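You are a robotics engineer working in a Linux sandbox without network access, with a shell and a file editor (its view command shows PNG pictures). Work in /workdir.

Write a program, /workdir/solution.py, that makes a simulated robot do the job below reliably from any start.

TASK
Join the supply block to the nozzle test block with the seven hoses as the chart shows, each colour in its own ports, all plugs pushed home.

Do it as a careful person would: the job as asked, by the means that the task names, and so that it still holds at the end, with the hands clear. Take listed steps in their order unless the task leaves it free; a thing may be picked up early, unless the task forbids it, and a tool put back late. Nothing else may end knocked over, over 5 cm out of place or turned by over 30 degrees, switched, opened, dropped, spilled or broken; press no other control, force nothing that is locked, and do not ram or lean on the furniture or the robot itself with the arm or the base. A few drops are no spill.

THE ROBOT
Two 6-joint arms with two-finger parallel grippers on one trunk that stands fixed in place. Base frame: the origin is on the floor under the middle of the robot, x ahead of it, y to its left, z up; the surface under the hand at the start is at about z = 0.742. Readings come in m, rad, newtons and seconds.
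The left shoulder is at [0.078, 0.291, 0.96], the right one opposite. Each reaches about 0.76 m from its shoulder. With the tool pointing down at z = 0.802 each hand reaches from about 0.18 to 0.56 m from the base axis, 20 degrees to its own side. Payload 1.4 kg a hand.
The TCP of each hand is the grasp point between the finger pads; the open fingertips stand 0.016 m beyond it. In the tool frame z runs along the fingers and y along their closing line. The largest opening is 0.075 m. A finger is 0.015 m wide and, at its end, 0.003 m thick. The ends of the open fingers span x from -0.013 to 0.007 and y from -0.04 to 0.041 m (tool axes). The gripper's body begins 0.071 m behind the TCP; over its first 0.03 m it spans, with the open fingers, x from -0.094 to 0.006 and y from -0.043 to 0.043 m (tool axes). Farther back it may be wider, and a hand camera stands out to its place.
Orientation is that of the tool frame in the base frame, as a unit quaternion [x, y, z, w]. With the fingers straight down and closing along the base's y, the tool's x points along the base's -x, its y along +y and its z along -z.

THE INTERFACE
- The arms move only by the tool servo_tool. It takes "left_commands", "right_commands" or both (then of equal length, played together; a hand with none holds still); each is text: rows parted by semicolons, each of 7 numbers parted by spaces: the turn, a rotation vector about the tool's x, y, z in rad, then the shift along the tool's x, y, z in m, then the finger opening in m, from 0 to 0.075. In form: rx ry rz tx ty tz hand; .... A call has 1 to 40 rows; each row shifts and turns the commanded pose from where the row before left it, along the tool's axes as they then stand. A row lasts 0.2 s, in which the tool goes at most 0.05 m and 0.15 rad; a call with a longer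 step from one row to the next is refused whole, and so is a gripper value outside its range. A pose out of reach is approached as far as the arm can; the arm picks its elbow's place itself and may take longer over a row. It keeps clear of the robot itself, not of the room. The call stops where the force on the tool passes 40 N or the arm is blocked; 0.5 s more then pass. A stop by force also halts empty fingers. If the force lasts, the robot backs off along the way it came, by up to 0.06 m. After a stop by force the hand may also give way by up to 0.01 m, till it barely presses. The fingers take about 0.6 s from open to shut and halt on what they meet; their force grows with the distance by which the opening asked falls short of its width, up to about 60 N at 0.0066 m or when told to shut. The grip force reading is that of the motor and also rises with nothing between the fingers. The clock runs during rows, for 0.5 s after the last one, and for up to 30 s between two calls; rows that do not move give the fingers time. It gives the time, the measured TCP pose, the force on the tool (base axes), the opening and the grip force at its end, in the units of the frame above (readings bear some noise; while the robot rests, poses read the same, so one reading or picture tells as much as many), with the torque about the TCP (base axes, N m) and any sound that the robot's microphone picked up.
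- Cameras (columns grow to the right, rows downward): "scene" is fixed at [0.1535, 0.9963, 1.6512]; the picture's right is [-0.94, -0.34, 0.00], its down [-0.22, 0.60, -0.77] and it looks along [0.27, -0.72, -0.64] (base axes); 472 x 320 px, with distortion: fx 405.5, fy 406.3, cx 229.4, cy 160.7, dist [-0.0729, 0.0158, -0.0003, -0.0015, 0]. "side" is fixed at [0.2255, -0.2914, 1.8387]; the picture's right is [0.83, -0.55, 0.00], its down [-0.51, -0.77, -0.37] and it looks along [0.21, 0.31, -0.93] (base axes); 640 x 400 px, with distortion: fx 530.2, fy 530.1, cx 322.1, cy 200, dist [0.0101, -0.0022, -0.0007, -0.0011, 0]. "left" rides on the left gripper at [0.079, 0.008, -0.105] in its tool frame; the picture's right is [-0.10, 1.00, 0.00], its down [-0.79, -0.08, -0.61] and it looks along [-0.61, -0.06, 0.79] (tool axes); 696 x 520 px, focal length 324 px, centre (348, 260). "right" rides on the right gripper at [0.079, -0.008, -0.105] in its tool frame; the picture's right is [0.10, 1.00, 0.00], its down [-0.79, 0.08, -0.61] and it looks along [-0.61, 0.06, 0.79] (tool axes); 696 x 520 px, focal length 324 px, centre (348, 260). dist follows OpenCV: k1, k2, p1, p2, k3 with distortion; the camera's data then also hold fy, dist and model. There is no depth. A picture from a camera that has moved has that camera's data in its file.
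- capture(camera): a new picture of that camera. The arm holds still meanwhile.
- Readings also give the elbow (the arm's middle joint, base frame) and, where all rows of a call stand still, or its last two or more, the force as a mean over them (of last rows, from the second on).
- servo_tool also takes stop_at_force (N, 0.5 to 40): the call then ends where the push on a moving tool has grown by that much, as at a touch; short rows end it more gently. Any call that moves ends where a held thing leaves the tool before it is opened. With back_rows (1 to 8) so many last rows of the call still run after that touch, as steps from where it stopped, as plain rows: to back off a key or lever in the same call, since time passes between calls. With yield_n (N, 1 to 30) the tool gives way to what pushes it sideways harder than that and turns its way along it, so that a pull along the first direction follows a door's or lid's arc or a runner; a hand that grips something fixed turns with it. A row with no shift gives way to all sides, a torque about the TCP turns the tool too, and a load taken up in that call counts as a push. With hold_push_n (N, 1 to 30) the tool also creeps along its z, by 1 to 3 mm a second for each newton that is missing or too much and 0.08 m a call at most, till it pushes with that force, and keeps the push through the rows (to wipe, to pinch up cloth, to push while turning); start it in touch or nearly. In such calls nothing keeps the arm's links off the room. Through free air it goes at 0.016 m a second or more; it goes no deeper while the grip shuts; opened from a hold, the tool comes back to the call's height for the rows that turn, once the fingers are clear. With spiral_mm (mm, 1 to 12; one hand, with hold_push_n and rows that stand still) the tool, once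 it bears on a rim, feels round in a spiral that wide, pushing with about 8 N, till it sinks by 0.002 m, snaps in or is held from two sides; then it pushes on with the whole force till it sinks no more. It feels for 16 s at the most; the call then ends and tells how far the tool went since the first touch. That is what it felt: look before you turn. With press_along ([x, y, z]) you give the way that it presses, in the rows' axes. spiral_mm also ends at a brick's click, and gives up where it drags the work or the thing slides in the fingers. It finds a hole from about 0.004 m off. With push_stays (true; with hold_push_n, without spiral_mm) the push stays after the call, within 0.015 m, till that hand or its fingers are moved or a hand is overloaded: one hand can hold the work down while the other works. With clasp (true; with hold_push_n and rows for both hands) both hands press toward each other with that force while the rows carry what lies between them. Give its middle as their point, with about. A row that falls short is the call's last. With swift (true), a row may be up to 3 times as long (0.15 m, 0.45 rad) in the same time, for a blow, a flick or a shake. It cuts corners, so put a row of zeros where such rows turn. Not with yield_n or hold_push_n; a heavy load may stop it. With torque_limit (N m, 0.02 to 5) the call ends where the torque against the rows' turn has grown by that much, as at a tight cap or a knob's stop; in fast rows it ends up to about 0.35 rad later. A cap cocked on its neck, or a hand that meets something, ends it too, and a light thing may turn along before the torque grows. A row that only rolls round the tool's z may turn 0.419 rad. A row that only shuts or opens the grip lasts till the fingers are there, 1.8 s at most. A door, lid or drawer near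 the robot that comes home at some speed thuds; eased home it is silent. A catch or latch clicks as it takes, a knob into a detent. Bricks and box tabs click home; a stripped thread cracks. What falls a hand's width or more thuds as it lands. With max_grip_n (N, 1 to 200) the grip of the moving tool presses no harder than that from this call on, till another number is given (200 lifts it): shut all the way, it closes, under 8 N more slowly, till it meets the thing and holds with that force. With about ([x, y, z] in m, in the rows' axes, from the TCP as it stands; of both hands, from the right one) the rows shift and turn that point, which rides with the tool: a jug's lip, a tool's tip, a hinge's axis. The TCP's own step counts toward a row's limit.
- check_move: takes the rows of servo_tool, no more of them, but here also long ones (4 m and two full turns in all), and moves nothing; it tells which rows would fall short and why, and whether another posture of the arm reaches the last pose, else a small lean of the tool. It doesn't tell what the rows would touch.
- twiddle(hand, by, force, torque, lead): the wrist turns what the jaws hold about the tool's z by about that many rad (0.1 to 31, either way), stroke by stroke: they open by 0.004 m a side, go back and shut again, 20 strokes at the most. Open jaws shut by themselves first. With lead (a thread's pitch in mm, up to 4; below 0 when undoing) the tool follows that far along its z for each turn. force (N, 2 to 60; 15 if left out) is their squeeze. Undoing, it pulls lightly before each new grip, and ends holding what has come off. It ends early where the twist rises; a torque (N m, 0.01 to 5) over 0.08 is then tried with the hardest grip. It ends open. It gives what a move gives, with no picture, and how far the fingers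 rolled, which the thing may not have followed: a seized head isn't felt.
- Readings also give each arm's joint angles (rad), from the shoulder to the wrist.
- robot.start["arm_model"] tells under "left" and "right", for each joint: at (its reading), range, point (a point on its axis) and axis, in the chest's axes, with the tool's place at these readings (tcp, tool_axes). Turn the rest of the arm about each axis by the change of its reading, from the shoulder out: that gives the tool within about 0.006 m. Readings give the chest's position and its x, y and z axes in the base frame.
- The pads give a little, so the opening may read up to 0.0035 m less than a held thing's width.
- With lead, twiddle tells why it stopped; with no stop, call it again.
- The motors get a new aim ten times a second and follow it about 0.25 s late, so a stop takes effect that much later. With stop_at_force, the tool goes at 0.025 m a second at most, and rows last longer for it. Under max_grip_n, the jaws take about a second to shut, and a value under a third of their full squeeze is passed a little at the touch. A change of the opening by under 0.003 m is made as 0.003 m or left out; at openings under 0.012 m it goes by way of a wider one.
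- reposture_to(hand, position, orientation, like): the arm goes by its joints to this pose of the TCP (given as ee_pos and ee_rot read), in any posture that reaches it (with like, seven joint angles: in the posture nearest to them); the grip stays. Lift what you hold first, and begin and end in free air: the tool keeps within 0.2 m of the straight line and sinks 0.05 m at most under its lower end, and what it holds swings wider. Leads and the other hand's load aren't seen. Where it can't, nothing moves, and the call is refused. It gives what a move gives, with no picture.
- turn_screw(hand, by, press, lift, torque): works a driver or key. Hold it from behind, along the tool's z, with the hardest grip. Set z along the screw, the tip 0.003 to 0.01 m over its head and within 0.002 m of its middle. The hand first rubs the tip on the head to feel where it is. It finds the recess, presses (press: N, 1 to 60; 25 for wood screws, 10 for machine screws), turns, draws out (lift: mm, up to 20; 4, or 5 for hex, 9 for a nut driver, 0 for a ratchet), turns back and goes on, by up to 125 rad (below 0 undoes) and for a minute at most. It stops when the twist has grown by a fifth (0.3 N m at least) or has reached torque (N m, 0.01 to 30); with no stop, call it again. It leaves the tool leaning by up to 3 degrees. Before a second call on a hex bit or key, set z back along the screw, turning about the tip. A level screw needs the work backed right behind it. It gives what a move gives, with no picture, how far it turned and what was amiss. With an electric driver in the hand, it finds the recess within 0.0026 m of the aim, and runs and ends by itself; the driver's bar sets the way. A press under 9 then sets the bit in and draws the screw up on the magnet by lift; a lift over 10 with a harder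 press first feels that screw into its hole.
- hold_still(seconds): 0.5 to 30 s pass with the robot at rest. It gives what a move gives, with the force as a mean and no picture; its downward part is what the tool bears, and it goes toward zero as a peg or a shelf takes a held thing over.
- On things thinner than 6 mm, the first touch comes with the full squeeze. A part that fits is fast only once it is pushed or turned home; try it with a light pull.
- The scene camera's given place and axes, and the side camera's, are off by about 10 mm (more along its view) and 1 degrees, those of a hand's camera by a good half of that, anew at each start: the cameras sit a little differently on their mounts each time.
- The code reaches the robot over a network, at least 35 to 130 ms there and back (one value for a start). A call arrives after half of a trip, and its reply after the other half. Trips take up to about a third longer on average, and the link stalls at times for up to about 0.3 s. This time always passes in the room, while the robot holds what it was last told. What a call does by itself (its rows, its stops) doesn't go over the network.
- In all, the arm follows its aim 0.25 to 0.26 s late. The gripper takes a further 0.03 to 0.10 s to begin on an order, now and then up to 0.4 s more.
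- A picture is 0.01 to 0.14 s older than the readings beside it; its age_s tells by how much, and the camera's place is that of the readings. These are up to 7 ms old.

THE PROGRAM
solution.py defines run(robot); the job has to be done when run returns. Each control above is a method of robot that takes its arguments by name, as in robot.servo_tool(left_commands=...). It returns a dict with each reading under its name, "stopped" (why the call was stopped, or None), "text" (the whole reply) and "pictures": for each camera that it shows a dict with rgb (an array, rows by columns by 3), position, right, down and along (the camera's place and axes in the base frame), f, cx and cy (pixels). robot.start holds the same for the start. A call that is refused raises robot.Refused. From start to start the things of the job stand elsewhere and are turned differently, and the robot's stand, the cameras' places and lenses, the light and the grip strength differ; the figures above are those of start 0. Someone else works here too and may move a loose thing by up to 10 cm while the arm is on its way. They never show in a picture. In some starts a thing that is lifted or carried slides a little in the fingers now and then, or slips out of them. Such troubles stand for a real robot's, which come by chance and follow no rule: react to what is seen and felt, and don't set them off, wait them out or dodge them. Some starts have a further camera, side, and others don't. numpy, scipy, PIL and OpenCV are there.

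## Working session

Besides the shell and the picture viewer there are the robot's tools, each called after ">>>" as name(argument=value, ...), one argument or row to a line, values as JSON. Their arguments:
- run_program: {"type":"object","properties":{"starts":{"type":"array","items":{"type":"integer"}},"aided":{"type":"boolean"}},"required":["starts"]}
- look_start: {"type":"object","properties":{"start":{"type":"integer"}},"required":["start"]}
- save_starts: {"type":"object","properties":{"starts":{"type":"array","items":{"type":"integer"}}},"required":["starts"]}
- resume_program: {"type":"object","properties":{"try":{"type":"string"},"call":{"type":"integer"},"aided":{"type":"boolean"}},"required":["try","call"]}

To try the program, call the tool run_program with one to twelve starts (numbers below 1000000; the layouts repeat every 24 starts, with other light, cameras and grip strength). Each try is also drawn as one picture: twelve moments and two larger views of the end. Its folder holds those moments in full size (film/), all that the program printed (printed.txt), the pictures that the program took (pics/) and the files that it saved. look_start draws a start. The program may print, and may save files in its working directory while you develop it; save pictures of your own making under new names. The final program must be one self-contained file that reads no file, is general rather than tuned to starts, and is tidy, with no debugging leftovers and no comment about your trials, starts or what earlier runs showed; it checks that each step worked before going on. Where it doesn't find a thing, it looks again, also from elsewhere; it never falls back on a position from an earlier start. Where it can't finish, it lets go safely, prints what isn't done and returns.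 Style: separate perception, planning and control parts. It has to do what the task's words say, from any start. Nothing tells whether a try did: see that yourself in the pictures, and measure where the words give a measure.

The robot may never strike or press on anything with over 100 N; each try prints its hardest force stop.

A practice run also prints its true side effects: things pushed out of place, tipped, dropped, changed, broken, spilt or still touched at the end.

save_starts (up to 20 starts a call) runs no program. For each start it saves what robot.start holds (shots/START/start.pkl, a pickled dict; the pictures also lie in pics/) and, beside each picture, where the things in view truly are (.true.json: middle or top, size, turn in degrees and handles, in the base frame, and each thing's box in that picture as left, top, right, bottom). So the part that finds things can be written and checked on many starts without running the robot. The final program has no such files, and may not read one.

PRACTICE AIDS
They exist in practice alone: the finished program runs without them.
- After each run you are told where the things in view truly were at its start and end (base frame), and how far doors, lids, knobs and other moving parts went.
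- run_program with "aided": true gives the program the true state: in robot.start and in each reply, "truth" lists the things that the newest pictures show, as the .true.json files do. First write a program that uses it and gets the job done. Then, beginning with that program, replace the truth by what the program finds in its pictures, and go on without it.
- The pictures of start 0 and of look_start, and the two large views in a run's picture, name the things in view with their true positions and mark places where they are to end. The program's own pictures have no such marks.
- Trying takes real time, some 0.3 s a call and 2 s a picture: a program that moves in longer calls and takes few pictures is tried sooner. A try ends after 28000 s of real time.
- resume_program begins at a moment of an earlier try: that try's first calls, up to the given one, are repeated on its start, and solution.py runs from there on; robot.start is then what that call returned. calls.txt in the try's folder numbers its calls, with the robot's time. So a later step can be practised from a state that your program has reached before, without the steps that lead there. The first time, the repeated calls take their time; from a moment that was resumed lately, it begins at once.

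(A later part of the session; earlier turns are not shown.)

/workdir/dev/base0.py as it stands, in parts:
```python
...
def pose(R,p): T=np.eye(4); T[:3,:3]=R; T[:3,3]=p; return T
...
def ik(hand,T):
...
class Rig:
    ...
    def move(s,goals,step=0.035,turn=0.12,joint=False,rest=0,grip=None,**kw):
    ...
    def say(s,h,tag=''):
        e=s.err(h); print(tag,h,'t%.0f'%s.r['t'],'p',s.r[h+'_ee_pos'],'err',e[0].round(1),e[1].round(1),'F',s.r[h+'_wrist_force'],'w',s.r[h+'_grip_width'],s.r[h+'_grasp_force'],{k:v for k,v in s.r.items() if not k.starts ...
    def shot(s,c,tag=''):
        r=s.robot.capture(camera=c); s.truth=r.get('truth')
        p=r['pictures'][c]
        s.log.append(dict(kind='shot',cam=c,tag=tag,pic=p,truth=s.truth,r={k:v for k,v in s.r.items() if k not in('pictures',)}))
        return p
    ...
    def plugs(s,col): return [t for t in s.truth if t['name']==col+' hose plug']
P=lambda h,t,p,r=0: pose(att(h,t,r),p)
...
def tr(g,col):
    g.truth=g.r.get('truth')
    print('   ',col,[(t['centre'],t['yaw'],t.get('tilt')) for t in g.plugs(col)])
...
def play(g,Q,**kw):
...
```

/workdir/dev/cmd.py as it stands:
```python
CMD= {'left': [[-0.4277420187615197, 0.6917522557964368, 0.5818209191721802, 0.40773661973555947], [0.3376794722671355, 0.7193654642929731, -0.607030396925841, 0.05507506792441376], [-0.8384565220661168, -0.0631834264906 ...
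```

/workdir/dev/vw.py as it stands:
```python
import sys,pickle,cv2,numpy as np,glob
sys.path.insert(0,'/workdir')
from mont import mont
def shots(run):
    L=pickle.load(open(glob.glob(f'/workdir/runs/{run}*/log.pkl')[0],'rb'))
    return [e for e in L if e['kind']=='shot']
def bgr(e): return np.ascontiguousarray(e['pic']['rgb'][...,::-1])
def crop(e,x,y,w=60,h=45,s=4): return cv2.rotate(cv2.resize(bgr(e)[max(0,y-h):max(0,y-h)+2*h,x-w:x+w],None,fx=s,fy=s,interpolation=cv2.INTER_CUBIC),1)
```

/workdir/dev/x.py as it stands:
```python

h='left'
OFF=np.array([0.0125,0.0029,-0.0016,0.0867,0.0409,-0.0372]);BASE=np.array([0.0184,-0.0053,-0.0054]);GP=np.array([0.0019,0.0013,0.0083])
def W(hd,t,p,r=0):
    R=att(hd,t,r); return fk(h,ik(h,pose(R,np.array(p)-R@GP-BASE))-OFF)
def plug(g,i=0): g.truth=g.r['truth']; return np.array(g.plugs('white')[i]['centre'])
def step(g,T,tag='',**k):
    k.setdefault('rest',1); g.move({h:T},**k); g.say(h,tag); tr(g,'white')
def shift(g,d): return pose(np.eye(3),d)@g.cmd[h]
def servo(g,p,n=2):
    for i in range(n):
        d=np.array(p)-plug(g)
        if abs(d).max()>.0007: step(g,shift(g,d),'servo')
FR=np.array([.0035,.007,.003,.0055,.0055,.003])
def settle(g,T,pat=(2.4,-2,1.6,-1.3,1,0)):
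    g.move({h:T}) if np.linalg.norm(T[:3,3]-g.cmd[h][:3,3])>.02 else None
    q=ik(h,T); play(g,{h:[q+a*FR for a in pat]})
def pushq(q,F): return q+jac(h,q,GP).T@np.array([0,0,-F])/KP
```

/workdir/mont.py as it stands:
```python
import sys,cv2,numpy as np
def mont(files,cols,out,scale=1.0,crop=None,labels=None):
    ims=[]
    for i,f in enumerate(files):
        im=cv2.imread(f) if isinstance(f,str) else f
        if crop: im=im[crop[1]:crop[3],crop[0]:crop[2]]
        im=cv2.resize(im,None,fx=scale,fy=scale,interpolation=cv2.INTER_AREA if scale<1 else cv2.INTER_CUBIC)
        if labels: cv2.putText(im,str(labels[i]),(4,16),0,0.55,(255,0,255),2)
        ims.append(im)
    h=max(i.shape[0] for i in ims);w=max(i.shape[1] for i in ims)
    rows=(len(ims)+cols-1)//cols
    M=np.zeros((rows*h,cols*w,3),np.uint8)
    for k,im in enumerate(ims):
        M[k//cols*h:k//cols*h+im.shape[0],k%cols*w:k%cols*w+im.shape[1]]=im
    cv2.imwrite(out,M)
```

```bash
cd /workdir/dev && cat ../runs/018*/out.txt | grep -v '^ left' | cut -c1-170
```

```text
rep left t4 p [0.4071, 0.0898, 0.8541] err [1.5 1.5 1.5] [ 0.3 -0.4  0.2] F [-0.7, 1.2, -0.2] w 0.0 39.8 
settled left t6 p [0.4045, 0.0874, 0.8526] err [-1.1 -0.9 -0. ] [ 0.   0.  -0.1] F [-2.6, 2.2, 1.7] w 0.0 39.5 
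45 (0.42, 0.09) 1 3 [ 0.5049  0.3679  2.4478 -0.5453  1.4639  0.0078]
3 [-1.6, 1.2, 1.5] 23.0 4.0 [-0.    0.02  0.01  0.05  0.   -0.  ] 8.6
6 [0.8, 0.4, 5.7] 45.0 8.0 [-0.    0.03  0.02  0.09  0.01 -0.  ] 9.8
9 [-0.7, 0.2, 6.4] 66.0 12.0 [-0.01  0.05  0.03  0.13  0.01 -0.  ] 11.1
12 [0.5, -2.2, 10.7] 87.0 16.0 [-0.    0.06  0.05  0.17  0.02 -0.  ] 12.2
15 [0.8, -1.2, 14.4] 107.0 20.0 [-0.01  0.07  0.06  0.23  0.02 -0.  ] 13.4
STOPPED stopped in row 3 (left hand): the arm was blocked (hand on something outside); the commanded pose is now the measured one
18 [-0.1, -0.2, 0.3] 0.0 0.0 [-0.01  0.1   0.07  0.32  0.02 -0.  ] 15.1
rep left t18 p [0.4046, 0.0893, 0.85] err [-1.   1.  -2.6] [ 0.2  0.3 -0. ] F [2.8, -1.3, -0.2] w 0.0 39.6 {'stops so far': 1}
settled left t20 p [0.4044, 0.0876, 0.8523] err [-1.2 -0.7 -0.3] [ 0.2  0.1 -0.1] F [-1.0, 0.2, -4.0] w 0.0 39.7 {'stops so far': 1}
45 (0.42, 0.09) 1.5 1 [ 0.5049  0.3679  2.4478 -0.5453  1.4639  0.0078]
1.5 [0.1, -0.6, 2.5] 13.0 2.0 [-0.    0.01  0.01  0.03 -0.    0.  ] 21.7
3.0 [2.6, -1.8, 0.6] 24.0 5.0 [ 0.    0.02  0.01  0.05  0.01 -0.  ] 22.5
4.5 [-1.5, 1.3, 3.7] 35.0 7.0 [-0.01  0.02  0.02  0.08  0.01 -0.  ] 23.3
6.0 [0.5, -0.6, 5.0] 46.0 9.0 [-0.    0.03  0.02  0.1   0.01 -0.  ] 24.1
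7.5 [-2.8, -0.4, 8.5] 57.0 11.0 [ 0.    0.03  0.03  0.12  0.01 -0.  ] 24.8
9.0 [1.7, -0.8, 9.7] 67.0 13.0 [-0.    0.04  0.03  0.15  0.01 -0.  ] 25.6
10.5 [1.3, -1.8, 8.8] 77.0 15.0 [ 0.    0.05  0.04  0.16  0.02 -0.  ] 26.4
12.0 [3.5, -1.1, 7.5] 88.0 17.0 [-0.01  0.06  0.04  0.19  0.02 -0.01] 27.1
13.5 [1.6, -0.9, 11.6] 98.0 19.0 [-0.    0.06  0.05  0.21  0.02 -0.01] 27.9
15.0 [0.4, -3.0, 12.6] 106.0 20.0 [-0.    0.07  0.05  0.23  0.02 -0.  ] 28.6
STOPPED stopped in row 1 (left hand): the arm was blocked (hand on something outside); the commanded pose is now the measured one
16.5 [0.0, 0.5, 0.8] 0.0 0.0 [-0.    0.08  0.07  0.32  0.02 -0.  ] 29.9
rep left t34 p [0.5617, 0.0714, 0.8428] err [-3.5  1.2 -9.1] [1.  1.  0.1] F [-4.0, 1.5, -0.1] w 0.0 39.6 {'stops so far': 2}
settled left t36 p [0.565, 0.0711, 0.8501] err [-0.2  0.9 -1.8] [0.1 0.3 0. ] F [-4.2, 2.1, -1.1] w 0.0 39.8 {'stops so far': 2}
38 (0.575, 0.07) 1 3 [ 0.3829  0.8086  1.5514  0.0416  1.3979 -0.0968]
3 [2.1, -1.6, 3.5] 25.0 4.0 [0.   0.02 0.01 0.04 0.01 0.  ] 37.9
6 [-0.2, -0.5, 6.7] 49.0 8.0 [-0.    0.04  0.02  0.08  0.01 -0.  ] 39.1
9 [2.3, -1.5, 8.7] 74.0 12.0 [-0.    0.06  0.04  0.12  0.02 -0.  ] 40.2
12 [1.6, -1.4, 11.6] 96.0 16.0 [-0.    0.08  0.05  0.16  0.02 -0.  ] 41.4
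STOPPED stopped in row 3 (left hand): the arm was blocked (hand on something outside); the commanded pose is now the measured one
15 [-0.6, 0.1, -0.6] 0.0 0.0 [-0.    0.1   0.07  0.24  0.03 -0.  ] 43.0
rep left t46 p [0.5645, 0.0703, 0.8481] err [-0.7  0.1 -3.8] [ 0.3  0.3 -0.1] F [5.5, -2.4, -1.9] w 0.0 40.0 {'stops so far': 3}
settled left t48 p [0.5637, 0.0703, 0.8501] err [-1.5  0.1 -1.8] [ 0.3  0.3 -0.1] F [-0.8, 0.1, -0.4] w 0.0 40.0 {'stops so far': 3}
38 (0.575, 0.07) 4 8 [ 0.3829  0.8086  1.5514  0.0416  1.3979 -0.0968]
STOPPED stopped in row 8 (left hand): the arm was blocked (hand on something outside); the commanded pose is now the measured one
32 [-2.7, 1.6, 0.9] 0.0 0.0 [-0.01  0.23  0.12  0.51  0.06 -0.01] 51.4
rep left t54 p [0.5653, 0.0688, 0.8506] err [ 0.1 -1.4 -1.3] [ 0.1  0.2 -0.1] F [5.8, -2.2, 0.1] w 0.0 39.5 {'stops so far': 4}
settled left t56 p [0.5648, 0.0714, 0.8503] err [-0.4  1.2 -1.6] [ 0.   0.4 -0.1] F [4.8, -2.0, -0.7] w 0.0 40.3 {'stops so far': 4}
38 (0.575, 0.07) 0.5 8 [ 0.3829  0.8086  1.5514  0.0416  1.3979 -0.0968]
4.0 [1.2, -0.3, 3.1] 33.0 5.0 [-0.    0.03  0.01  0.05  0.01 -0.  ] 59.4
8.0 [-1.1, 0.7, 6.8] 65.0 11.0 [-0.    0.05  0.03  0.1   0.01 -0.  ] 61.6
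12.0 [-2.6, 1.0, 10.0] 95.0 16.0 [-0.    0.08  0.05  0.15  0.02 -0.  ] 63.9
STOPPED stopped in row 8 (left hand): the arm was blocked (hand on something outside); the commanded pose is now the measured one
16.0 [-0.2, 0.5, 0.5] 0.0 0.0 [-0.    0.11  0.07  0.25  0.03 -0.  ] 66.5
rep left t70 p [0.4128, 0.0829, 0.8444] err [-1.6  0.6 -2.5] [0.3 0.7 0.1] F [-1.5, 2.0, -1.4] w 0.0 40.2 {'stops so far': 5}
settled left t72 p [0.4143, 0.0822, 0.846] err [-0.1 -0.1 -0.9] [ 0.   0.3 -0.1] F [-4.8, 2.7, -0.8] w 0.0 40.2 {'stops so far': 5}
20 (0.42, 0.09) 6 1 [0.524  0.5284 1.9294 0.2477 1.5045 0.0041]
6 [-2.9, 1.2, 4.4] 28.0 5.0 [-0.    0.03  0.02  0.03  0.01 -0.  ] 74.0
12 [-0.5, -0.4, 11.3] 54.0 10.0 [-0.    0.06  0.04  0.07  0.01 -0.01] 74.7
18 [1.3, -2.3, 16.3] 80.0 14.0 [-0.    0.08  0.06  0.11  0.02 -0.01] 75.5
24 [2.1, -1.5, 19.1] 103.0 19.0 [-0.    0.11  0.07  0.15  0.03 -0.01] 76.2
30 [-0.2, -3.3, 24.1] 126.0 23.0 [-0.    0.13  0.09  0.19  0.03 -0.01] 77.0
36 [3.2, -4.1, 29.2] 149.0 28.0 [-0.    0.15  0.11  0.23  0.04 -0.01] 77.8
```

```bash
cd /workdir && cat > dev/e9.py <<'EOF'
def pl(g): g.truth=g.r['truth']; t=g.plugs('white')[0]; return (np.array(t['centre'])*1000).round().astype(int).tolist(),t.get('tilt')
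def main(g):
    OFF[5]=-.074; GP[:]=[.0018+.0165,.0013,.0098+.013]
    g.cmd={k:np.array(v) for k,v in CMD.items()}; g.grip[h]=0
    g.move({'right':P(50,40,(.40,-.03,.90))},joint=True)
    T0=g.cmd[h].copy(); T0[:3,3]=[.4105,.0555,.8342]
    for dx,dy in [(0,0),(1.5,0),(3,0),(4.5,0),(-1.5,0),(-3,0),(-4.5,0),(0,1.5),(0,3),(0,-1.5),(0,-3),(0,0)]:
        T=pose(np.eye(3),[dx/1000,dy/1000,0.001])@T0
        play(g,{h:[ik(h,pose(np.eye(3),[0,0,.008])@T)]})
        settle(g,T); a=pl(g)
        T[2,3]-=.005; q=ik(h,T)
        play(g,{h:[q,pushq(q,1),pushq(q,2.5),pushq(q,4)]}); b=pl(g)
        play(g,{h:[pushq(q,4)+FR*k*s for k,s in [(2,[1,1,-1,1,-1,1]),(2,[1,-1,1,-1,-1,1]),(-2,[1,1,-1,1,-1,1]),(-2,[1,-1,1,-1,-1,1])]]+[pushq(q,4)]}); c=pl(g)
        play(g,{h:[pushq(q,6),pushq(q,8)]}); print(dx,dy,a,b,c,pl(g),g.r[h+'_wrist_force'],g.r[h+'_ee_pos'])
        if dx==dy==0: g.shot(h);g.shot('right')
        play(g,{h:[pushq(q,4),q]})
    play(g,{h:[pushq(q,F) for F in (4,8,12,16,20,24,28,31,32,28,23.5,19,14.5,10,5.5,1)]}); g.say(h); tr(g,'white')
    g.shot(h);g.shot('right')
    for F in (-3,-6,-9,-12,-15):
        play(g,{h:[pushq(q,F)]}); g.say(h,'F%d'%F);tr(g,'white')
        if g.r['stopped']: break
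EOF
cat dev/base0.py dev/x.py dev/cmd.py dev/e9.py > solution.py
```

```text
(no output)
```

>>> resume_program(
  try="015_start15",
  call=18,
  aided=true,
)

```text
start 15: the program ran to its end; ended at 121 s after 85 calls; force stops 0; side effects: hs white a is still touched; hs white hose is still touched; picture: runs/019_start15/film.png
truly, at the start (base frame, m): white hose middle [0.462, 0.285, 0.744]; white hose plug middle [0.314, 0.285, 0.747], turned 90.0 degrees; white hose plug middle [0.61, 0.285, 0.747], turned 90.0 degrees; yellow hose middle [0.45, 0.246, 0.744]; yellow hose plug middle [0.302, 0.243, 0.747], turned 91.0 degrees; yellow hose plug middle [0.598, 0.249, 0.747], turned 91.0 degrees; orange hose middle [0.455, 0.187, 0.744]; orange hose plug middle [0.307, 0.187, 0.747], turned 90.0 degrees; orange hose plug middle [0.603, 0.188, 0.747], turned 90.0 degrees; black hose middle [0.439, 0.152, 0.744]; black hose plug middle [0.29, 0.156, 0.747], turned 89.0 degrees; black hose plug middle [0.587, 0.149, 0.747], turned 89.0 degrees; blue hose middle [0.554, -0.184, 0.744]; blue hose plug middle [0.407, -0.16, 0.747], turned 81.0 degrees; blue hose plug middle [0.701, -0.204, 0.747], turned 84.0 degrees; red hose middle [0.487, -0.225, 0.744]
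truly, at the end (base frame, m): white hose middle [0.528, 0.058, 0.893]; white hose plug middle [0.472, 0.021, 0.877], turned 48.0 degrees; white hose plug middle [0.596, 0.091, 0.78], turned -167.0 degrees; yellow hose middle [0.45, 0.246, 0.744]; yellow hose plug middle [0.302, 0.243, 0.747], turned 91.0 degrees; yellow hose plug middle [0.598, 0.249, 0.747], turned 91.0 degrees; orange hose middle [0.455, 0.187, 0.744]; orange hose plug middle [0.307, 0.187, 0.747], turned 90.0 degrees; orange hose plug middle [0.603, 0.188, 0.747], turned 90.0 degrees; black hose middle [0.439, 0.152, 0.744]; black hose plug middle [0.29, 0.156, 0.747], turned 89.0 degrees; black hose plug middle [0.587, 0.149, 0.747], turned 89.0 degrees; blue hose middle [0.554, -0.184, 0.744]; blue hose plug middle [0.407, -0.16, 0.747], turned 81.0 degrees; blue hose plug middle [0.701, -0.204, 0.747], turned 84.0 degrees; red hose middle [0.487, -0.225, 0.744]
```

```bash
cd /workdir/dev && cat ../runs/019*/out.txt; python3 -c "
from vw import *
S=shots('019');mont([crop(e,335,190,90,70,2) if e['cam']=='left' else crop(e,400,130,135,105,4/3) for e in S[::2]+S[1::2]],3,'../v/a.png')"
```

```text
0 0 ([422, 56, 799], 4) ([422, 56, 796], 4) ([422, 56, 796], 4) ([422, 56, 796], 4) [-0.4, -0.5, 9.6] [0.4049, 0.0564, 0.8245]
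1.5 0 ([424, 56, 801], 4) ([423, 57, 796], 4) ([425, 56, 796], 4) ([425, 56, 796], 4) [2.9, -1.7, 5.8] [0.4079, 0.0574, 0.8245]
3 0 ([426, 56, 801], 4) ([425, 56, 796], 4) ([425, 56, 795], 4) ([425, 56, 795], 4) [2.4, -2.4, 4.6] [0.4081, 0.0576, 0.8235]
4.5 0 ([427, 56, 800], 4) ([425, 56, 796], 4) ([425, 56, 795], 4) ([425, 56, 794], 4) [-0.9, 0.3, 6.4] [0.4083, 0.057, 0.823]
-1.5 0 ([421, 56, 800], 4) ([421, 56, 796], 4) ([421, 56, 796], 4) ([421, 56, 796], 4) [2.1, 0.1, 7.4] [0.4031, 0.0558, 0.8246]
-3 0 ([420, 56, 802], 4) ([419, 57, 796], 4) ([419, 57, 796], 4) ([419, 57, 796], 4) [0.3, -0.5, 9.7] [0.4022, 0.0578, 0.8246]
-4.5 0 ([420, 57, 802], 3) ([418, 58, 796], 4) ([418, 57, 796], 4) ([418, 57, 796], 4) [0.2, 0.0, 8.6] [0.4003, 0.0577, 0.8245]
0 1.5 ([423, 58, 801], 4) ([423, 58, 796], 4) ([423, 58, 796], 4) ([423, 58, 796], 4) [-0.8, 0.5, 7.2] [0.4058, 0.0581, 0.8244]
0 3 ([423, 59, 802], 3) ([422, 60, 796], 4) ([422, 60, 796], 4) ([422, 60, 796], 4) [0.0, -0.8, 8.8] [0.405, 0.0606, 0.8246]
0 -1.5 ([423, 55, 800], 4) ([422, 56, 796], 4) ([422, 56, 796], 4) ([422, 56, 796], 4) [0.9, -0.6, 8.1] [0.4049, 0.0565, 0.8246]
0 -3 ([424, 54, 802], 4) ([421, 55, 796], 4) ([421, 55, 796], 5) ([421, 55, 796], 4) [0.7, -0.5, 7.6] [0.4038, 0.0543, 0.8249]
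0 0 ([422, 57, 801], 4) ([421, 57, 796], 4) ([421, 57, 796], 4) ([421, 57, 796], 4) [-1.6, 1.4, 6.7] [0.4035, 0.0565, 0.8247]
STOPPED stopped in row 8 (left hand): the arm was blocked; the commanded pose is now the measured one
 left t116 p [0.4082, 0.0516, 0.8271] err [0. 0. 0.] [0. 0. 0.] F [-2.9, 4.1, 6.5] w 0.0129 52.8 {'stops so far': 1, 'stopped in row 8 (left hand)': 'the arm was blocked; the commanded pose is now the measured one'}
    white [([0.426, 0.052, 0.796], 49.0, 3), ([0.614, 0.104, 0.757], 149.0, 38)]
F-3 left t118 p [0.4092, 0.0546, 0.8282] err [-13.6   7.5 -22.2] [3.  5.1 0.1] F [1.7, -1.6, 1.6] w 0.0129 52.9 {'stops so far': 1}
    white [([0.424, 0.054, 0.797], 49.0, 5), ([0.614, 0.104, 0.757], 148.0, 38)]
F-6 left t118 p [0.421, 0.0478, 0.8459] err [-12.9   8.3 -25.7] [3.7 5.9 0.3] F [-0.9, -0.3, -1.8] w 0.0129 53.1 {'stops so far': 1}
    white [([0.437, 0.046, 0.814], 49.0, 2), ([0.615, 0.104, 0.758], 152.0, 35)]
F-9 left t119 p [0.4323, 0.0389, 0.8673] err [-11.4   6.4 -26.5] [3.6 5.2 0.3] F [0.7, 0.7, 1.7] w 0.0129 53.1 {'stops so far': 1}
    white [([0.451, 0.037, 0.835], 48.0, 4), ([0.604, 0.098, 0.759], 166.0, 26)]
F-12 left t120 p [0.4431, 0.0334, 0.887] err [ -9.    7.  -29.9] [3.7 5.6 0.3] F [1.5, -0.8, -3.0] w 0.0129 53.2 {'stops so far': 1}
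    white [([0.462, 0.029, 0.854], 48.0, 8), ([0.6, 0.097, 0.765], 179.0, 21)]
F-15 left t120 p [0.452, 0.027, 0.9098] err [ -7.2   6.  -31. ] [3.7 6.  0.3] F [-2.1, -0.3, -2.6] w 0.0129 52.8 {'stops so far': 1}
    white [([0.472, 0.021, 0.877], 48.0, 13), ([0.596, 0.091, 0.78], -167.0, 18)]
```

View /workdir/v/a.png

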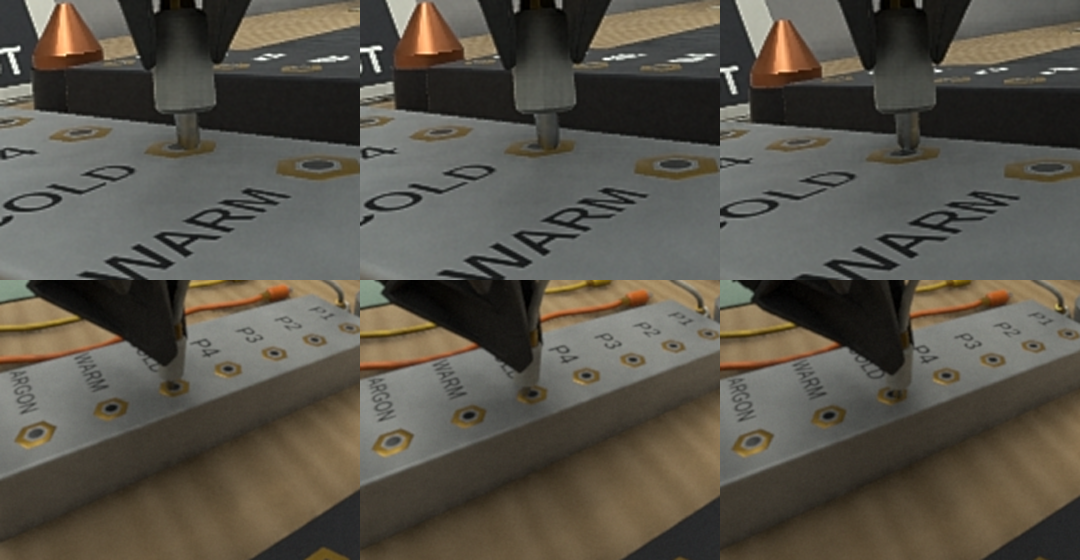

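```bash
cd /workdir && cat > dev/e9.py <<'EOF'
def pl(g): g.truth=g.r['truth']; t=g.plugs('white')[0]; return (np.array(t['centre'])*1000).round().astype(int).tolist(),t.get('tilt'),g.r.get('heard','')
def sync(g,T):
    g.r=g.robot.reposture_to(hand=h,position=T[:3,3].tolist(),orientation=Rot.from_matrix(T[:3,:3]).as_quat().tolist(),like=np.insert(ik(h,T),2,0).tolist()); g.cmd[h]=T
def main(g):
    OFF[5]=-.074; GP[:]=[.0018+.0165+.004,.0013,.0098+.013+.002]
    g.cmd={k:np.array(v) for k,v in CMD.items()}; g.grip[h]=0
    g.move({'right':P(50,40,(.40,-.03,.90))},joint=True)
    corr=np.zeros(3)
    for b in (56,48,64,43):
        tgt=np.array([.424,.057,.796])+.021*np.sin(np.radians(56-b))*np.array([.707,-.707,0])
        g.move({h:W(-45,b,(.424,.057,.80))}); sync(g,W(-45,b,(.424,.057,.80)))
        for k in range(5):
            T=W(-45,b,corr+(.424,.057,.780)); settle(g,T); a=pl(g)
            T[2,3]-=(a[0][2]-795)/1000; q=ik(h,T)
            play(g,{h:[q,pushq(q,1),pushq(q,2.5),pushq(q,4)]}); d=tgt-plug(g); print(b,a,pl(g),(d*1000).round(1))
            if np.hypot(*d[:2])<.001: break
            corr[:2]+=d[:2]*.8; corr[2]+=(800-a[0][2])/1000
            play(g,{h:[q,ik(h,pose(np.eye(3),[0,0,.008])@T)]})
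        g.shot(h)
        play(g,{h:[pushq(q,7),pushq(q,10)]}); print(' 10N',pl(g)); g.shot(h)
        for Fm in (15,19,23,27,32):
            play(g,{h:[pushq(q,F) for F in (10+(Fm-10)*.4,10+(Fm-10)*.75,Fm,Fm,Fm,(Fm+10)/2,10,10)]},swift=True); print(' ',Fm,pl(g),g.r[h+'_wrist_force'],g.r['t'])
            if g.r['stopped'] or 'heard' in g.r: break
        if g.r['stopped']: break
        play(g,{h:[pushq(q,F) for F in (6,3,0)]});g.shot(h);print('rest',pl(g))
        q=g.q(h); last=0
        for F in (-4,-7,-10,-13,-17,-22,-28):
            play(g,{h:[pushq(q,F*s) for s in(.35,.7,1,1,1,.7,.4)]},swift=True); print('  pull',F,pl(g))
            if g.r['stopped'] or pl(g)[0][2]>797: break
EOF
cat dev/base0.py dev/x.py dev/cmd.py dev/e9.py > solution.py
```

```text
(no output)
```

>>> resume_program(
  try="015_start15",
  call=18,
  aided=true,
)

```text
start 15: the program ran to its end; ended at 39 s after 12 calls; force stops 0; side effects: hs white a is still touched; picture: runs/020_start15/film.png
truly, at the start (base frame, m): white hose middle [0.462, 0.285, 0.744]; white hose plug middle [0.314, 0.285, 0.747], turned 90.0 degrees; white hose plug middle [0.61, 0.285, 0.747], turned 90.0 degrees; yellow hose middle [0.45, 0.246, 0.744]; yellow hose plug middle [0.302, 0.243, 0.747], turned 91.0 degrees; yellow hose plug middle [0.598, 0.249, 0.747], turned 91.0 degrees; orange hose middle [0.455, 0.187, 0.744]; orange hose plug middle [0.307, 0.187, 0.747], turned 90.0 degrees; orange hose plug middle [0.603, 0.188, 0.747], turned 90.0 degrees; black hose middle [0.439, 0.152, 0.744]; black hose plug middle [0.29, 0.156, 0.747], turned 89.0 degrees; black hose plug middle [0.587, 0.149, 0.747], turned 89.0 degrees; blue hose middle [0.554, -0.184,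 0.744]; blue hose plug middle [0.407, -0.16, 0.747], turned 81.0 degrees; blue hose plug middle [0.701, -0.204, 0.747], turned 84.0 degrees; red hose middle [0.487, -0.225, 0.744]
truly, at the end (base frame, m): white hose middle [0.507, 0.071, 0.837]; white hose plug middle [0.43, 0.052, 0.796], turned 48.0 degrees; white hose plug middle [0.613, 0.104, 0.757], turned 153.0 degrees; yellow hose middle [0.45, 0.246, 0.744]; yellow hose plug middle [0.302, 0.243, 0.747], turned 91.0 degrees; yellow hose plug middle [0.598, 0.249, 0.747], turned 91.0 degrees; orange hose middle [0.455, 0.187, 0.744]; orange hose plug middle [0.307, 0.187, 0.747], turned 90.0 degrees; orange hose plug middle [0.603, 0.188, 0.747], turned 90.0 degrees; black hose middle [0.439, 0.152, 0.744]; black hose plug middle [0.29, 0.156, 0.747], turned 89.0 degrees; black hose plug middle [0.587, 0.149, 0.747], turned 89.0 degrees; blue hose middle [0.554, -0.184, 0.744]; blue hose plug middle [0.407, -0.16, 0.747], turned 81.0 degrees; blue hose plug middle [0.701, -0.204, 0.747], turned 84.0 degrees; red hose middle [0.487, -0.225, 0.744]
```

```bash
cd /workdir/dev && cat ../runs/020*/out.txt; python3 -c "
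from vw import *
S=shots('020');mont([crop(e,335,190,70,60,2) for e in S],6,'../v/a.png')"
```

```text
56 ([422, 56, 800], 0, '') ([424, 57, 796], 0, '') [0. 0. 0.]
 10N ([424, 57, 795], 0, '')
  15 ([424, 57, 794], 1, '') [3.0, -2.4, 4.8] 32.9
  19 ([424, 57, 793], 1, '') [6.4, -4.4, 0.9] 35.2
  23 ([424, 57, 792], 1, '') [3.4, -4.0, 4.5] 37.4
STOPPED stopped in row 4 (left hand): the arm was blocked; the commanded pose is now the measured one
  27 ([430, 52, 796], 4, '') [-0.1, -0.4, 2.8] 39.0
```

View /workdir/v/a.png

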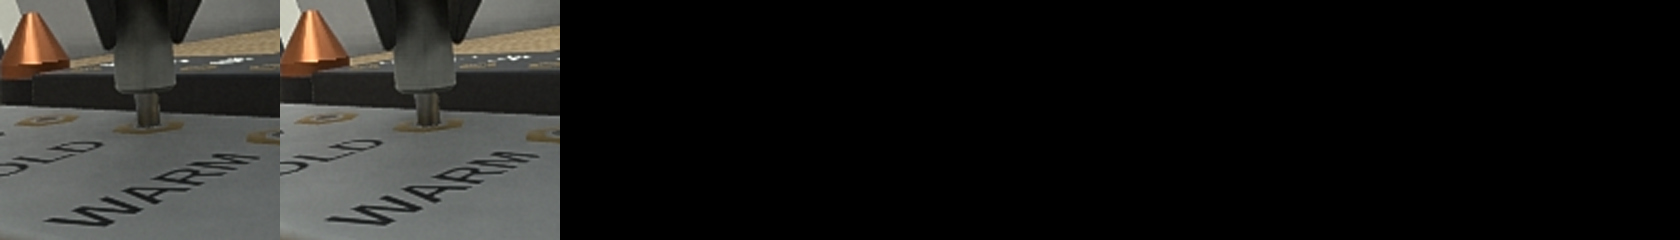

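```bash
cd /workdir && python3 - <<'EOF'
s=open('dev/e9.py').read()
a=s.index("        for Fm in");b=s.index("        q=g.q(h); last")
s=s[:a]+'''        play(g,{h:[pushq(q,F) for F in (14,18,22,26,30,34,30,26,22,18,14,10,6)]}); print(' ',pl(g),g.r[h+'_wrist_force'],g.r['t']); g.shot(h)
        if g.r['stopped']: g.move({h:shift(g,(0,0,.002))},stop_at_force=.5); print(pl(g),g.r[h+'_wrist_force'])
        q=ik(h,g.cmd[h])
        for F in range(-3,-30,-3):
            play(g,{h:[pushq(q,F)]}); print('  pull',F,pl(g),g.r[h+'_wrist_force'])
            if g.r['stopped'] or pl(g)[0][2]>797: break
'''
open('dev/e9.py','w').write(s)
EOF
cat dev/base0.py dev/x.py dev/cmd.py dev/e9.py > solution.py
```

```text
(no output)
```

>>> resume_program(
  try="015_start15",
  call=18,
  aided=true,
)

```text
start 15: the program ran to its end; ended at 80 s after 56 calls; force stops 0; side effects: hs white a is still touched; picture: runs/021_start15/film.png
truly, at the start (base frame, m): white hose middle [0.462, 0.285, 0.744]; white hose plug middle [0.314, 0.285, 0.747], turned 90.0 degrees; white hose plug middle [0.61, 0.285, 0.747], turned 90.0 degrees; yellow hose middle [0.45, 0.246, 0.744]; yellow hose plug middle [0.302, 0.243, 0.747], turned 91.0 degrees; yellow hose plug middle [0.598, 0.249, 0.747], turned 91.0 degrees; orange hose middle [0.455, 0.187, 0.744]; orange hose plug middle [0.307, 0.187, 0.747], turned 90.0 degrees; orange hose plug middle [0.603, 0.188, 0.747], turned 90.0 degrees; black hose middle [0.439, 0.152, 0.744]; black hose plug middle [0.29, 0.156, 0.747], turned 89.0 degrees; black hose plug middle [0.587, 0.149, 0.747], turned 89.0 degrees; blue hose middle [0.554, -0.184, 0.744]; blue hose plug middle [0.407, -0.16, 0.747], turned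 81.0 degrees; blue hose plug middle [0.701, -0.204, 0.747], turned 84.0 degrees; red hose middle [0.487, -0.225, 0.744]
truly, at the end (base frame, m): white hose middle [0.52, 0.066, 0.831]; white hose plug middle [0.429, 0.053, 0.799], turned 51.0 degrees; white hose plug middle [0.628, 0.111, 0.756], turned 142.0 degrees; yellow hose middle [0.45, 0.246, 0.744]; yellow hose plug middle [0.302, 0.243, 0.747], turned 91.0 degrees; yellow hose plug middle [0.598, 0.249, 0.747], turned 91.0 degrees; orange hose middle [0.455, 0.187, 0.744]; orange hose plug middle [0.307, 0.187, 0.747], turned 90.0 degrees; orange hose plug middle [0.603, 0.188, 0.747], turned 90.0 degrees; black hose middle [0.439, 0.152, 0.744]; black hose plug middle [0.29, 0.156, 0.747], turned 89.0 degrees; black hose plug middle [0.587, 0.149, 0.747], turned 89.0 degrees; blue hose middle [0.554, -0.184, 0.744]; blue hose plug middle [0.407, -0.16, 0.747], turned 81.0 degrees; blue hose plug middle [0.701, -0.204, 0.747], turned 84.0 degrees; red hose middle [0.487, -0.225, 0.744]
```

```bash
cd /workdir/dev && cat ../runs/021*/out.txt; python3 -c "
from vw import *
S=shots('021');mont([crop(e,335,190,70,60,2) for e in S],6,'../v/a.png')"
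```

```text
56 ([421, 57, 798], 0, '') ([421, 57, 796], 0, '') [3. 0. 0.]
56 ([424, 57, 802], 0, '') ([424, 57, 795], 0, '') [0. 0. 1.]
 10N ([424, 57, 795], 0, '')
STOPPED stopped in row 6 (left hand): the arm was blocked; the commanded pose is now the measured one
  ([430, 51, 796], 3, '') [-4.4, 2.6, 7.6] 36.8
STOPPED stopped in row 1 (left hand): the force on the tool changed by as much as was asked; the commanded pose now lies on the row's line, as far along as the tool got
([435, 49, 802], 4, '') [0.6, -0.3, -0.7]
  pull -3 ([439, 45, 809], 6, '') [0.2, 0.6, -1.5]
48 ([427, 54, 802], 7, '') ([426, 55, 795], 9, '') [ 0.1 -0.1  1. ]
 10N ([426, 55, 794], 9, '')
STOPPED stopped in row 7 (left hand): the arm was blocked; the commanded pose is now the measured one
  ([436, 47, 796], 6, '') [-4.7, 4.8, 13.3] 47.0
STOPPED stopped in row 1 (left hand): the force on the tool changed by as much as was asked; the commanded pose now lies on the row's line, as far along as the tool got
([441, 44, 802], 5, '') [0.2, -0.5, 0.4]
  pull -3 ([444, 41, 806], 4, '') [2.9, -0.8, -1.7]
64 ([423, 59, 802], 7, '') ([422, 59, 795], 7, '') [-0.1  0.1  1. ]
 10N ([422, 59, 794], 6, '')
STOPPED stopped in row 7 (left hand): the arm was blocked; the commanded pose is now the measured one
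  ([429, 52, 802], 16, '') [1.9, -1.1, 2.1] 57.0
STOPPED stopped in row 1 (left hand): the force on the tool changed by as much as was asked; the commanded pose now lies on the row's line, as far along as the tool got
([424, 54, 796], 14, '') [-0.2, 1.0, -6.3]
  pull -3 ([433, 48, 816], 18, '') [0.4, 1.2, 2.3]
43 ([429, 53, 801], 8, '') ([427, 55, 795], 10, '') [ 0.3 -1.3  1. ]
43 ([429, 52, 800], 9, '') ([429, 52, 796], 9, '') [-1.7  1.7  0. ]
43 ([428, 53, 800], 10, '') ([427, 54, 795], 11, '') [ 0.3 -0.3  1. ]
 10N ([427, 54, 794], 11, '')
  ([427, 54, 793], 11, '') [2.9, -3.2, 3.6] 76.6
  pull -3 ([427, 54, 793], 11, '') [-0.6, -0.6, 1.4]
  pull -6 ([427, 54, 793], 11, '') [-0.9, -1.5, -2.7]
  pull -9 ([427, 54, 793], 11, '') [2.1, -1.4, -3.3]
  pull -12 ([428, 54, 798], 10, '') [3.0, -2.3, -3.6]
```

View /workdir/v/a.png

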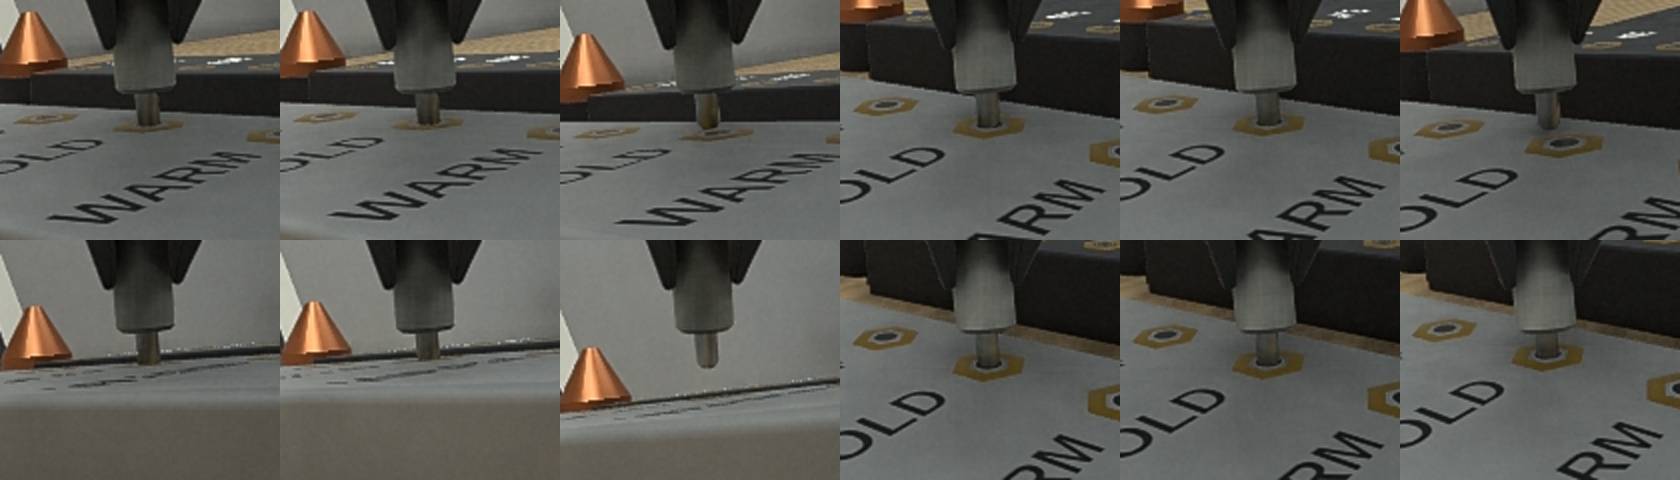

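```bash
cd /workdir && tail -2 runs/016*/calls.txt; cat >> dev/x.py <<'EOF'
def pl(g): g.truth=g.r['truth']; t=g.plugs('white')[0]; return (np.array(t['centre'])*1000).round().astype(int).tolist(),t.get('tilt'),g.r.get('heard','')
def sync(g,T):
    g.r=g.robot.reposture_to(hand=h,position=T[:3,3].tolist(),orientation=Rot.from_matrix(T[:3,:3]).as_quat().tolist(),like=np.insert(ik(h,T),2,0).tolist()); g.cmd[h]=T
EOF
cat > dev/e11.py <<'EOF'
def main(g):
    OFF[5]=-.074; GP[:]=[0,.0013,.012]
    g.shot(h)
    step(g,g.cmd[h],grip={h:.03}); g.shot(h)
    g.move({h:W(-45,30,(.424,.057,.80))}); sync(g,W(-45,30,(.424,.057,.80)))
    settle(g,W(-45,30,(.424,.057,.791))); g.say(h);print(pl(g)); g.shot(h);g.shot('right')
    step(g,g.cmd[h],grip={h:0}); g.shot(h);g.shot('right')
    GP[:]=[.0105,.0013,.030]
    q=ik(h,g.cmd[h])
    for F in range(-3,-40,-3):
        play(g,{h:[pushq(q,F)]}); print('  pull',F,pl(g),g.r[h+'_wrist_force'])
        if g.r['stopped'] or pl(g)[0][2]>797: break
    g.move({h:W(-45,30,(.424,.057,.79))});settle(g,W(-45,30,(.424,.057,.78)));print(pl(g)); g.shot(h);g.shot('right')
EOF
cat dev/base0.py dev/x.py dev/e11.py > solution.py
```

```text
37 41.8 s servo_tool
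38 43.1 s servo_tool
```

>>> resume_program(
  try="016_start15",
  call=39,
  aided=true,
)

```text
refused: call: 1 to 38 in that try
```

```bash
cd /workdir/dev && cat ../runs/022*/out.txt; tail -3 ../runs/022*/calls.txt; python3 -c "
from vw import *
S=shots('022');mont([crop(e,335,225,90,90,2) if e['cam']=='left' else crop(e,400,130,120,120,1.5) for e in S],4,'../v/a.png')"
```

```text
cat: '../runs/022*/out.txt': No such file or directory
tail: cannot open '../runs/022*/calls.txt' for reading: No such file or directory
Traceback (most recent call last):
  File "<string>", line 3, in <module>
    S=shots('022');mont([crop(e,335,225,90,90,2) if e['cam']=='left' else crop(e,400,130,120,120,1.5) for e in S],4,'../v/a.png')
  File "/workdir/dev/vw.py", line 5, in shots
    L=pickle.load(open(glob.glob(f'/workdir/runs/{run}*/log.pkl')[0],'rb'))
                       ~~~~~~~~~~~~~~~~~~~~~~~~~~~~~~~~~~~~~~~~~~^^^
IndexError: list index out of range
```

View /workdir/v/a.png

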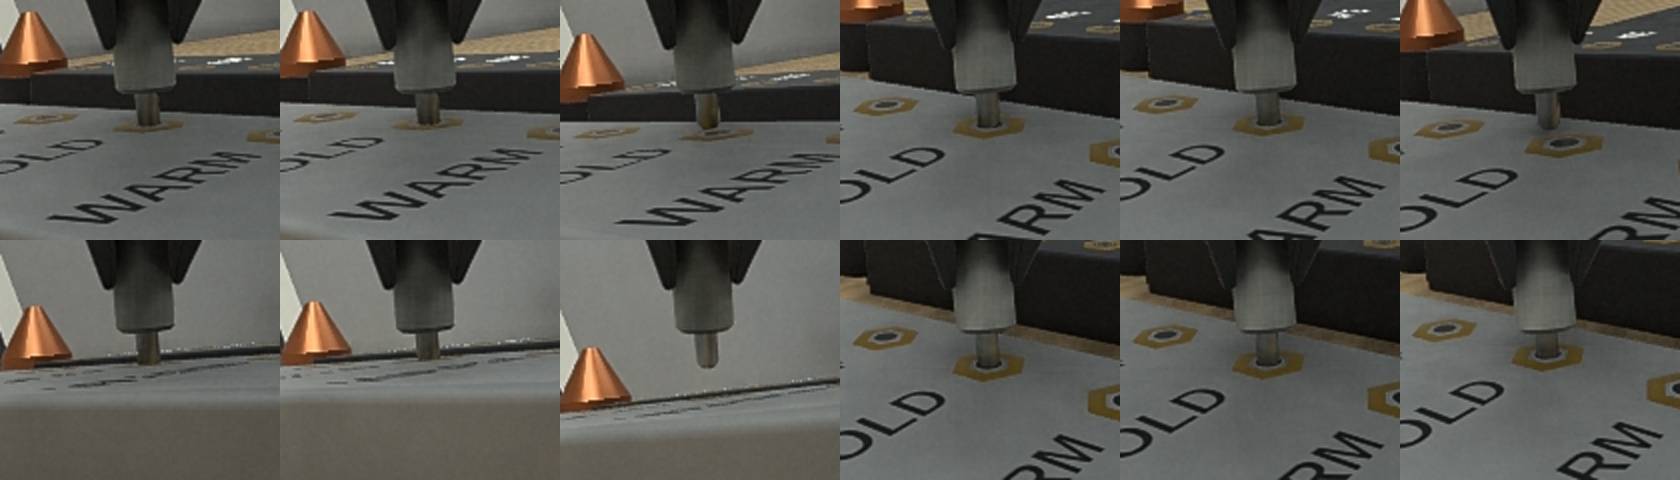

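>>> resume_program(
  try="016_start15",
  call=38,
  aided=true,
)

```text
start 15: the program ran to its end; ended at 57 s after 20 calls; force stops 0; side effects: hs white a is still touched; hs white hose is still touched; picture: runs/022_start15/film.png
truly, at the start (base frame, m): white hose middle [0.462, 0.285, 0.744]; white hose plug middle [0.314, 0.285, 0.747], turned 90.0 degrees; white hose plug middle [0.61, 0.285, 0.747], turned 90.0 degrees; yellow hose middle [0.45, 0.246, 0.744]; yellow hose plug middle [0.302, 0.243, 0.747], turned 91.0 degrees; yellow hose plug middle [0.598, 0.249, 0.747], turned 91.0 degrees; orange hose middle [0.455, 0.187, 0.744]; orange hose plug middle [0.307, 0.187, 0.747], turned 90.0 degrees; orange hose plug middle [0.603, 0.188, 0.747], turned 90.0 degrees; black hose middle [0.439, 0.152, 0.744]; black hose plug middle [0.29, 0.156, 0.747], turned 89.0 degrees; black hose plug middle [0.587, 0.149, 0.747], turned 89.0 degrees; blue hose middle [0.554, -0.184, 0.744]; blue hose plug middle [0.407, -0.16, 0.747], turned 81.0 degrees; blue hose plug middle [0.701, -0.204, 0.747], turned 84.0 degrees; red hose middle [0.487, -0.225, 0.744]
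truly, at the end (base frame, m): white hose middle [0.507, 0.06, 0.83]; white hose plug middle [0.424, 0.056, 0.79], turned 48.0 degrees; white hose plug middle [0.614, 0.102, 0.756], turned 140.0 degrees; yellow hose middle [0.45, 0.246, 0.744]; yellow hose plug middle [0.302, 0.243, 0.747], turned 91.0 degrees; yellow hose plug middle [0.598, 0.249, 0.747], turned 91.0 degrees; orange hose middle [0.455, 0.187, 0.744]; orange hose plug middle [0.307, 0.187, 0.747], turned 90.0 degrees; orange hose plug middle [0.603, 0.188, 0.747], turned 90.0 degrees; black hose middle [0.439, 0.152, 0.744]; black hose plug middle [0.29, 0.156, 0.747], turned 89.0 degrees; black hose plug middle [0.587, 0.149, 0.747], turned 89.0 degrees; blue hose middle [0.554, -0.184, 0.744]; blue hose plug middle [0.407, -0.16, 0.747], turned 81.0 degrees; blue hose plug middle [0.701, -0.204, 0.747], turned 84.0 degrees; red hose middle [0.487, -0.225, 0.744]
```

```bash
cd /workdir/dev && R=$(ls ../runs | tail -1) && echo $R && cat ../runs/$R/out.txt; tail -3 ../runs/$R/calls.txt; python3 -c "
from vw import *
S=shots('$R');mont([crop(e,335,225,90,90,2) if e['cam']=='left' else crop(e,400,130,120,120,1.5) for e in S],4,'../v/a.png')"
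```

```text
022_start15
 left t44 p [0.4051, 0.0577, 0.8128] err [-3.2  2.1 -4.8] [ 0.8  1.3 -0.1] F [-0.7, 0.9, 1.0] w 0.03 0.0 {'stops so far': 1}
    white [([0.425, 0.056, 0.787], 48.0, 3), ([0.621, 0.108, 0.756], 147.0, 43)]
 left t48 p [0.4128, 0.0519, 0.816] err [-0.8  0.4  0.1] [ 0.2 -0.   0.2] F [-1.4, 1.8, -0.8] w 0.03 0.2 {'stops so far': 1}
([425, 57, 787], 3, '')
 left t50 p [0.4127, 0.0518, 0.8159] err [-0.9  0.3  0. ] [ 0.2 -0.   0.2] F [-0.6, 0.8, -0.4] w 0.0129 53.3 {'stops so far': 1}
    white [([0.424, 0.056, 0.787], 48.0, 3), ([0.615, 0.103, 0.756], 141.0, 45)]
  pull -3 ([424, 56, 787], 3, '') [2.9, -2.0, -0.5]
  pull -6 ([424, 56, 787], 3, '') [-0.6, 0.4, -8.6]
  pull -9 ([424, 56, 787], 3, '') [-1.7, 0.2, -9.2]
  pull -12 ([424, 56, 787], 3, '') [-2.9, 3.9, -8.1]
STOPPED stopped in row 1 (left hand): the arm was blocked; the commanded pose is now the measured one
  pull -15 ([424, 56, 787], 3, '') [0.0, -1.0, -0.9]
([424, 56, 790], 3, '')
56 56.9 s servo_tool
57 57.0 s capture
58 57.0 s capture
```

View /workdir/v/a.png

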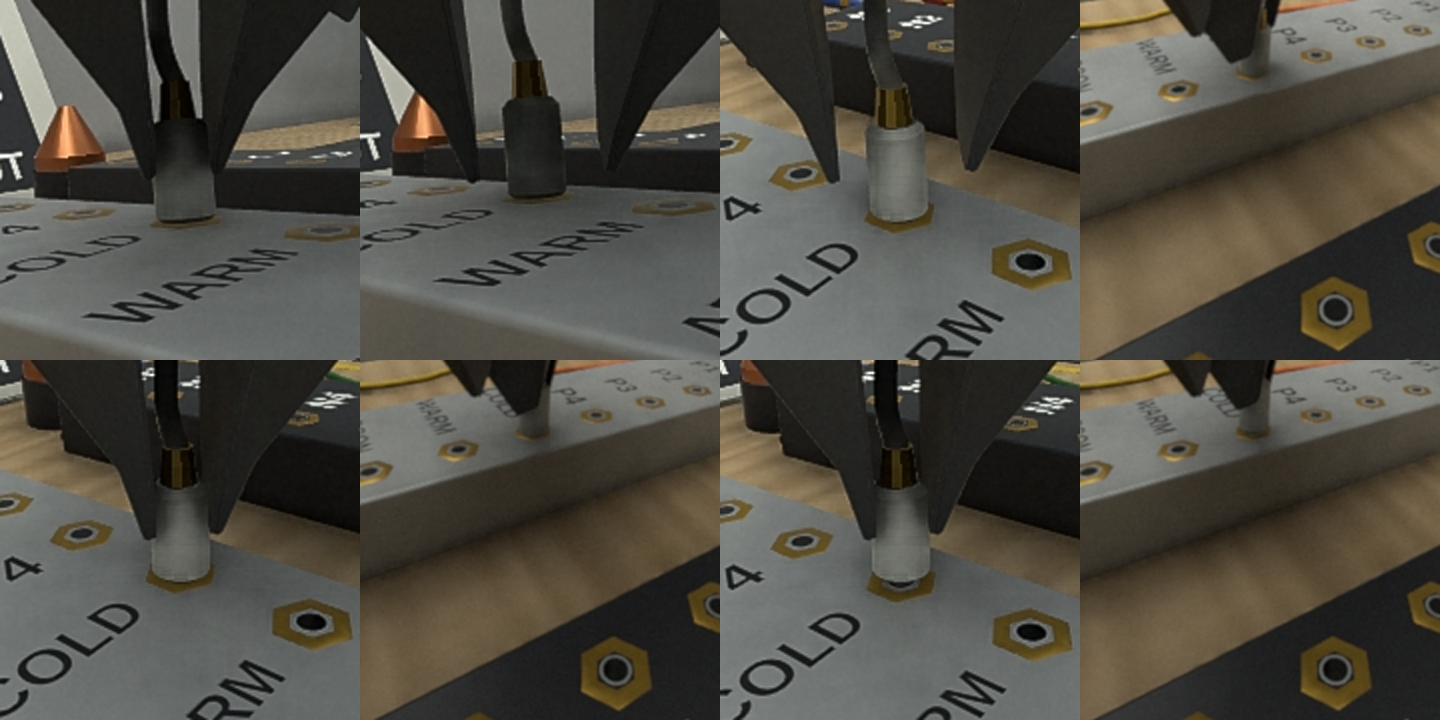

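```bash
cd /workdir && cat > dev/e12.py <<'EOF'
def main(g):
    OFF[5]=-.074; GP[:]=[.0135,.0013,.034]; g.grip[h]=0
    corr=np.zeros(3)
    for b,mode in [(33,''),(33,'twist'),(33,'rock'),(27,''),(39,''),(24,'rock')]:
        tgt=np.array([.424,.057,.796])+.021*np.sin(np.radians(33-b))*np.array([.707,-.707,0])
        q=g.q(h)
        play(g,{h:[ik(h,g.cmd[h])*.5+q*.5,q]+[pushq(q,-F) for F in (4,8,12,16,20,24,28)]}); print('out',pl(g))
        g.move({h:W(-45,b,(.424,.057,.80))}); sync(g,W(-45,b,(.424,.057,.80)))
        for k in range(5):
            T=W(-45,b,corr+(.424,.057,.780)); settle(g,T); a=pl(g)
            T[2,3]-=(a[0][2]-795)/1000; q=ik(h,T)
            play(g,{h:[q,pushq(q,1),pushq(q,2.5),pushq(q,4)]}); d=tgt-plug(g); print(b,mode,a,pl(g),(d*1000).round(1))
            if np.hypot(*d[:2])<.0011: break
            corr[:2]+=d[:2]*.8; corr[2]+=(800-a[0][2])/1000
            play(g,{h:[q,ik(h,pose(np.eye(3),[0,0,.008])@T)]})
        tip=(T@np.r_[GP,1])[:3]
        def wig(k):
            v={'':[0,0,0],'twist':[0,0,.05*(-1)**k],'rock':[.04*np.cos(k*2.1),.04*np.sin(k*2.1),0]}[mode]; R=Rot.from_rotvec(v).as_matrix()
            return ik(h,pose(R,tip-R@tip)@T)
        for Fm in (12,18,24,28,32,36,40):
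            Fs=list(np.arange(8,Fm-3,4))+[Fm-3,Fm-1.5,Fm]+list(np.arange(Fm-4,5,-4))+[4]
            play(g,{h:[pushq(wig(k),F) for k,F in enumerate(Fs)]}); print(' ',Fm,pl(g),g.r[h+'_wrist_force'],g.r['t'])
            if g.r['stopped'] or 'heard' in g.r: break
        g.shot(h)
EOF
cat dev/base0.py dev/x.py dev/e12.py > solution.py
```

```text
(no output)
```

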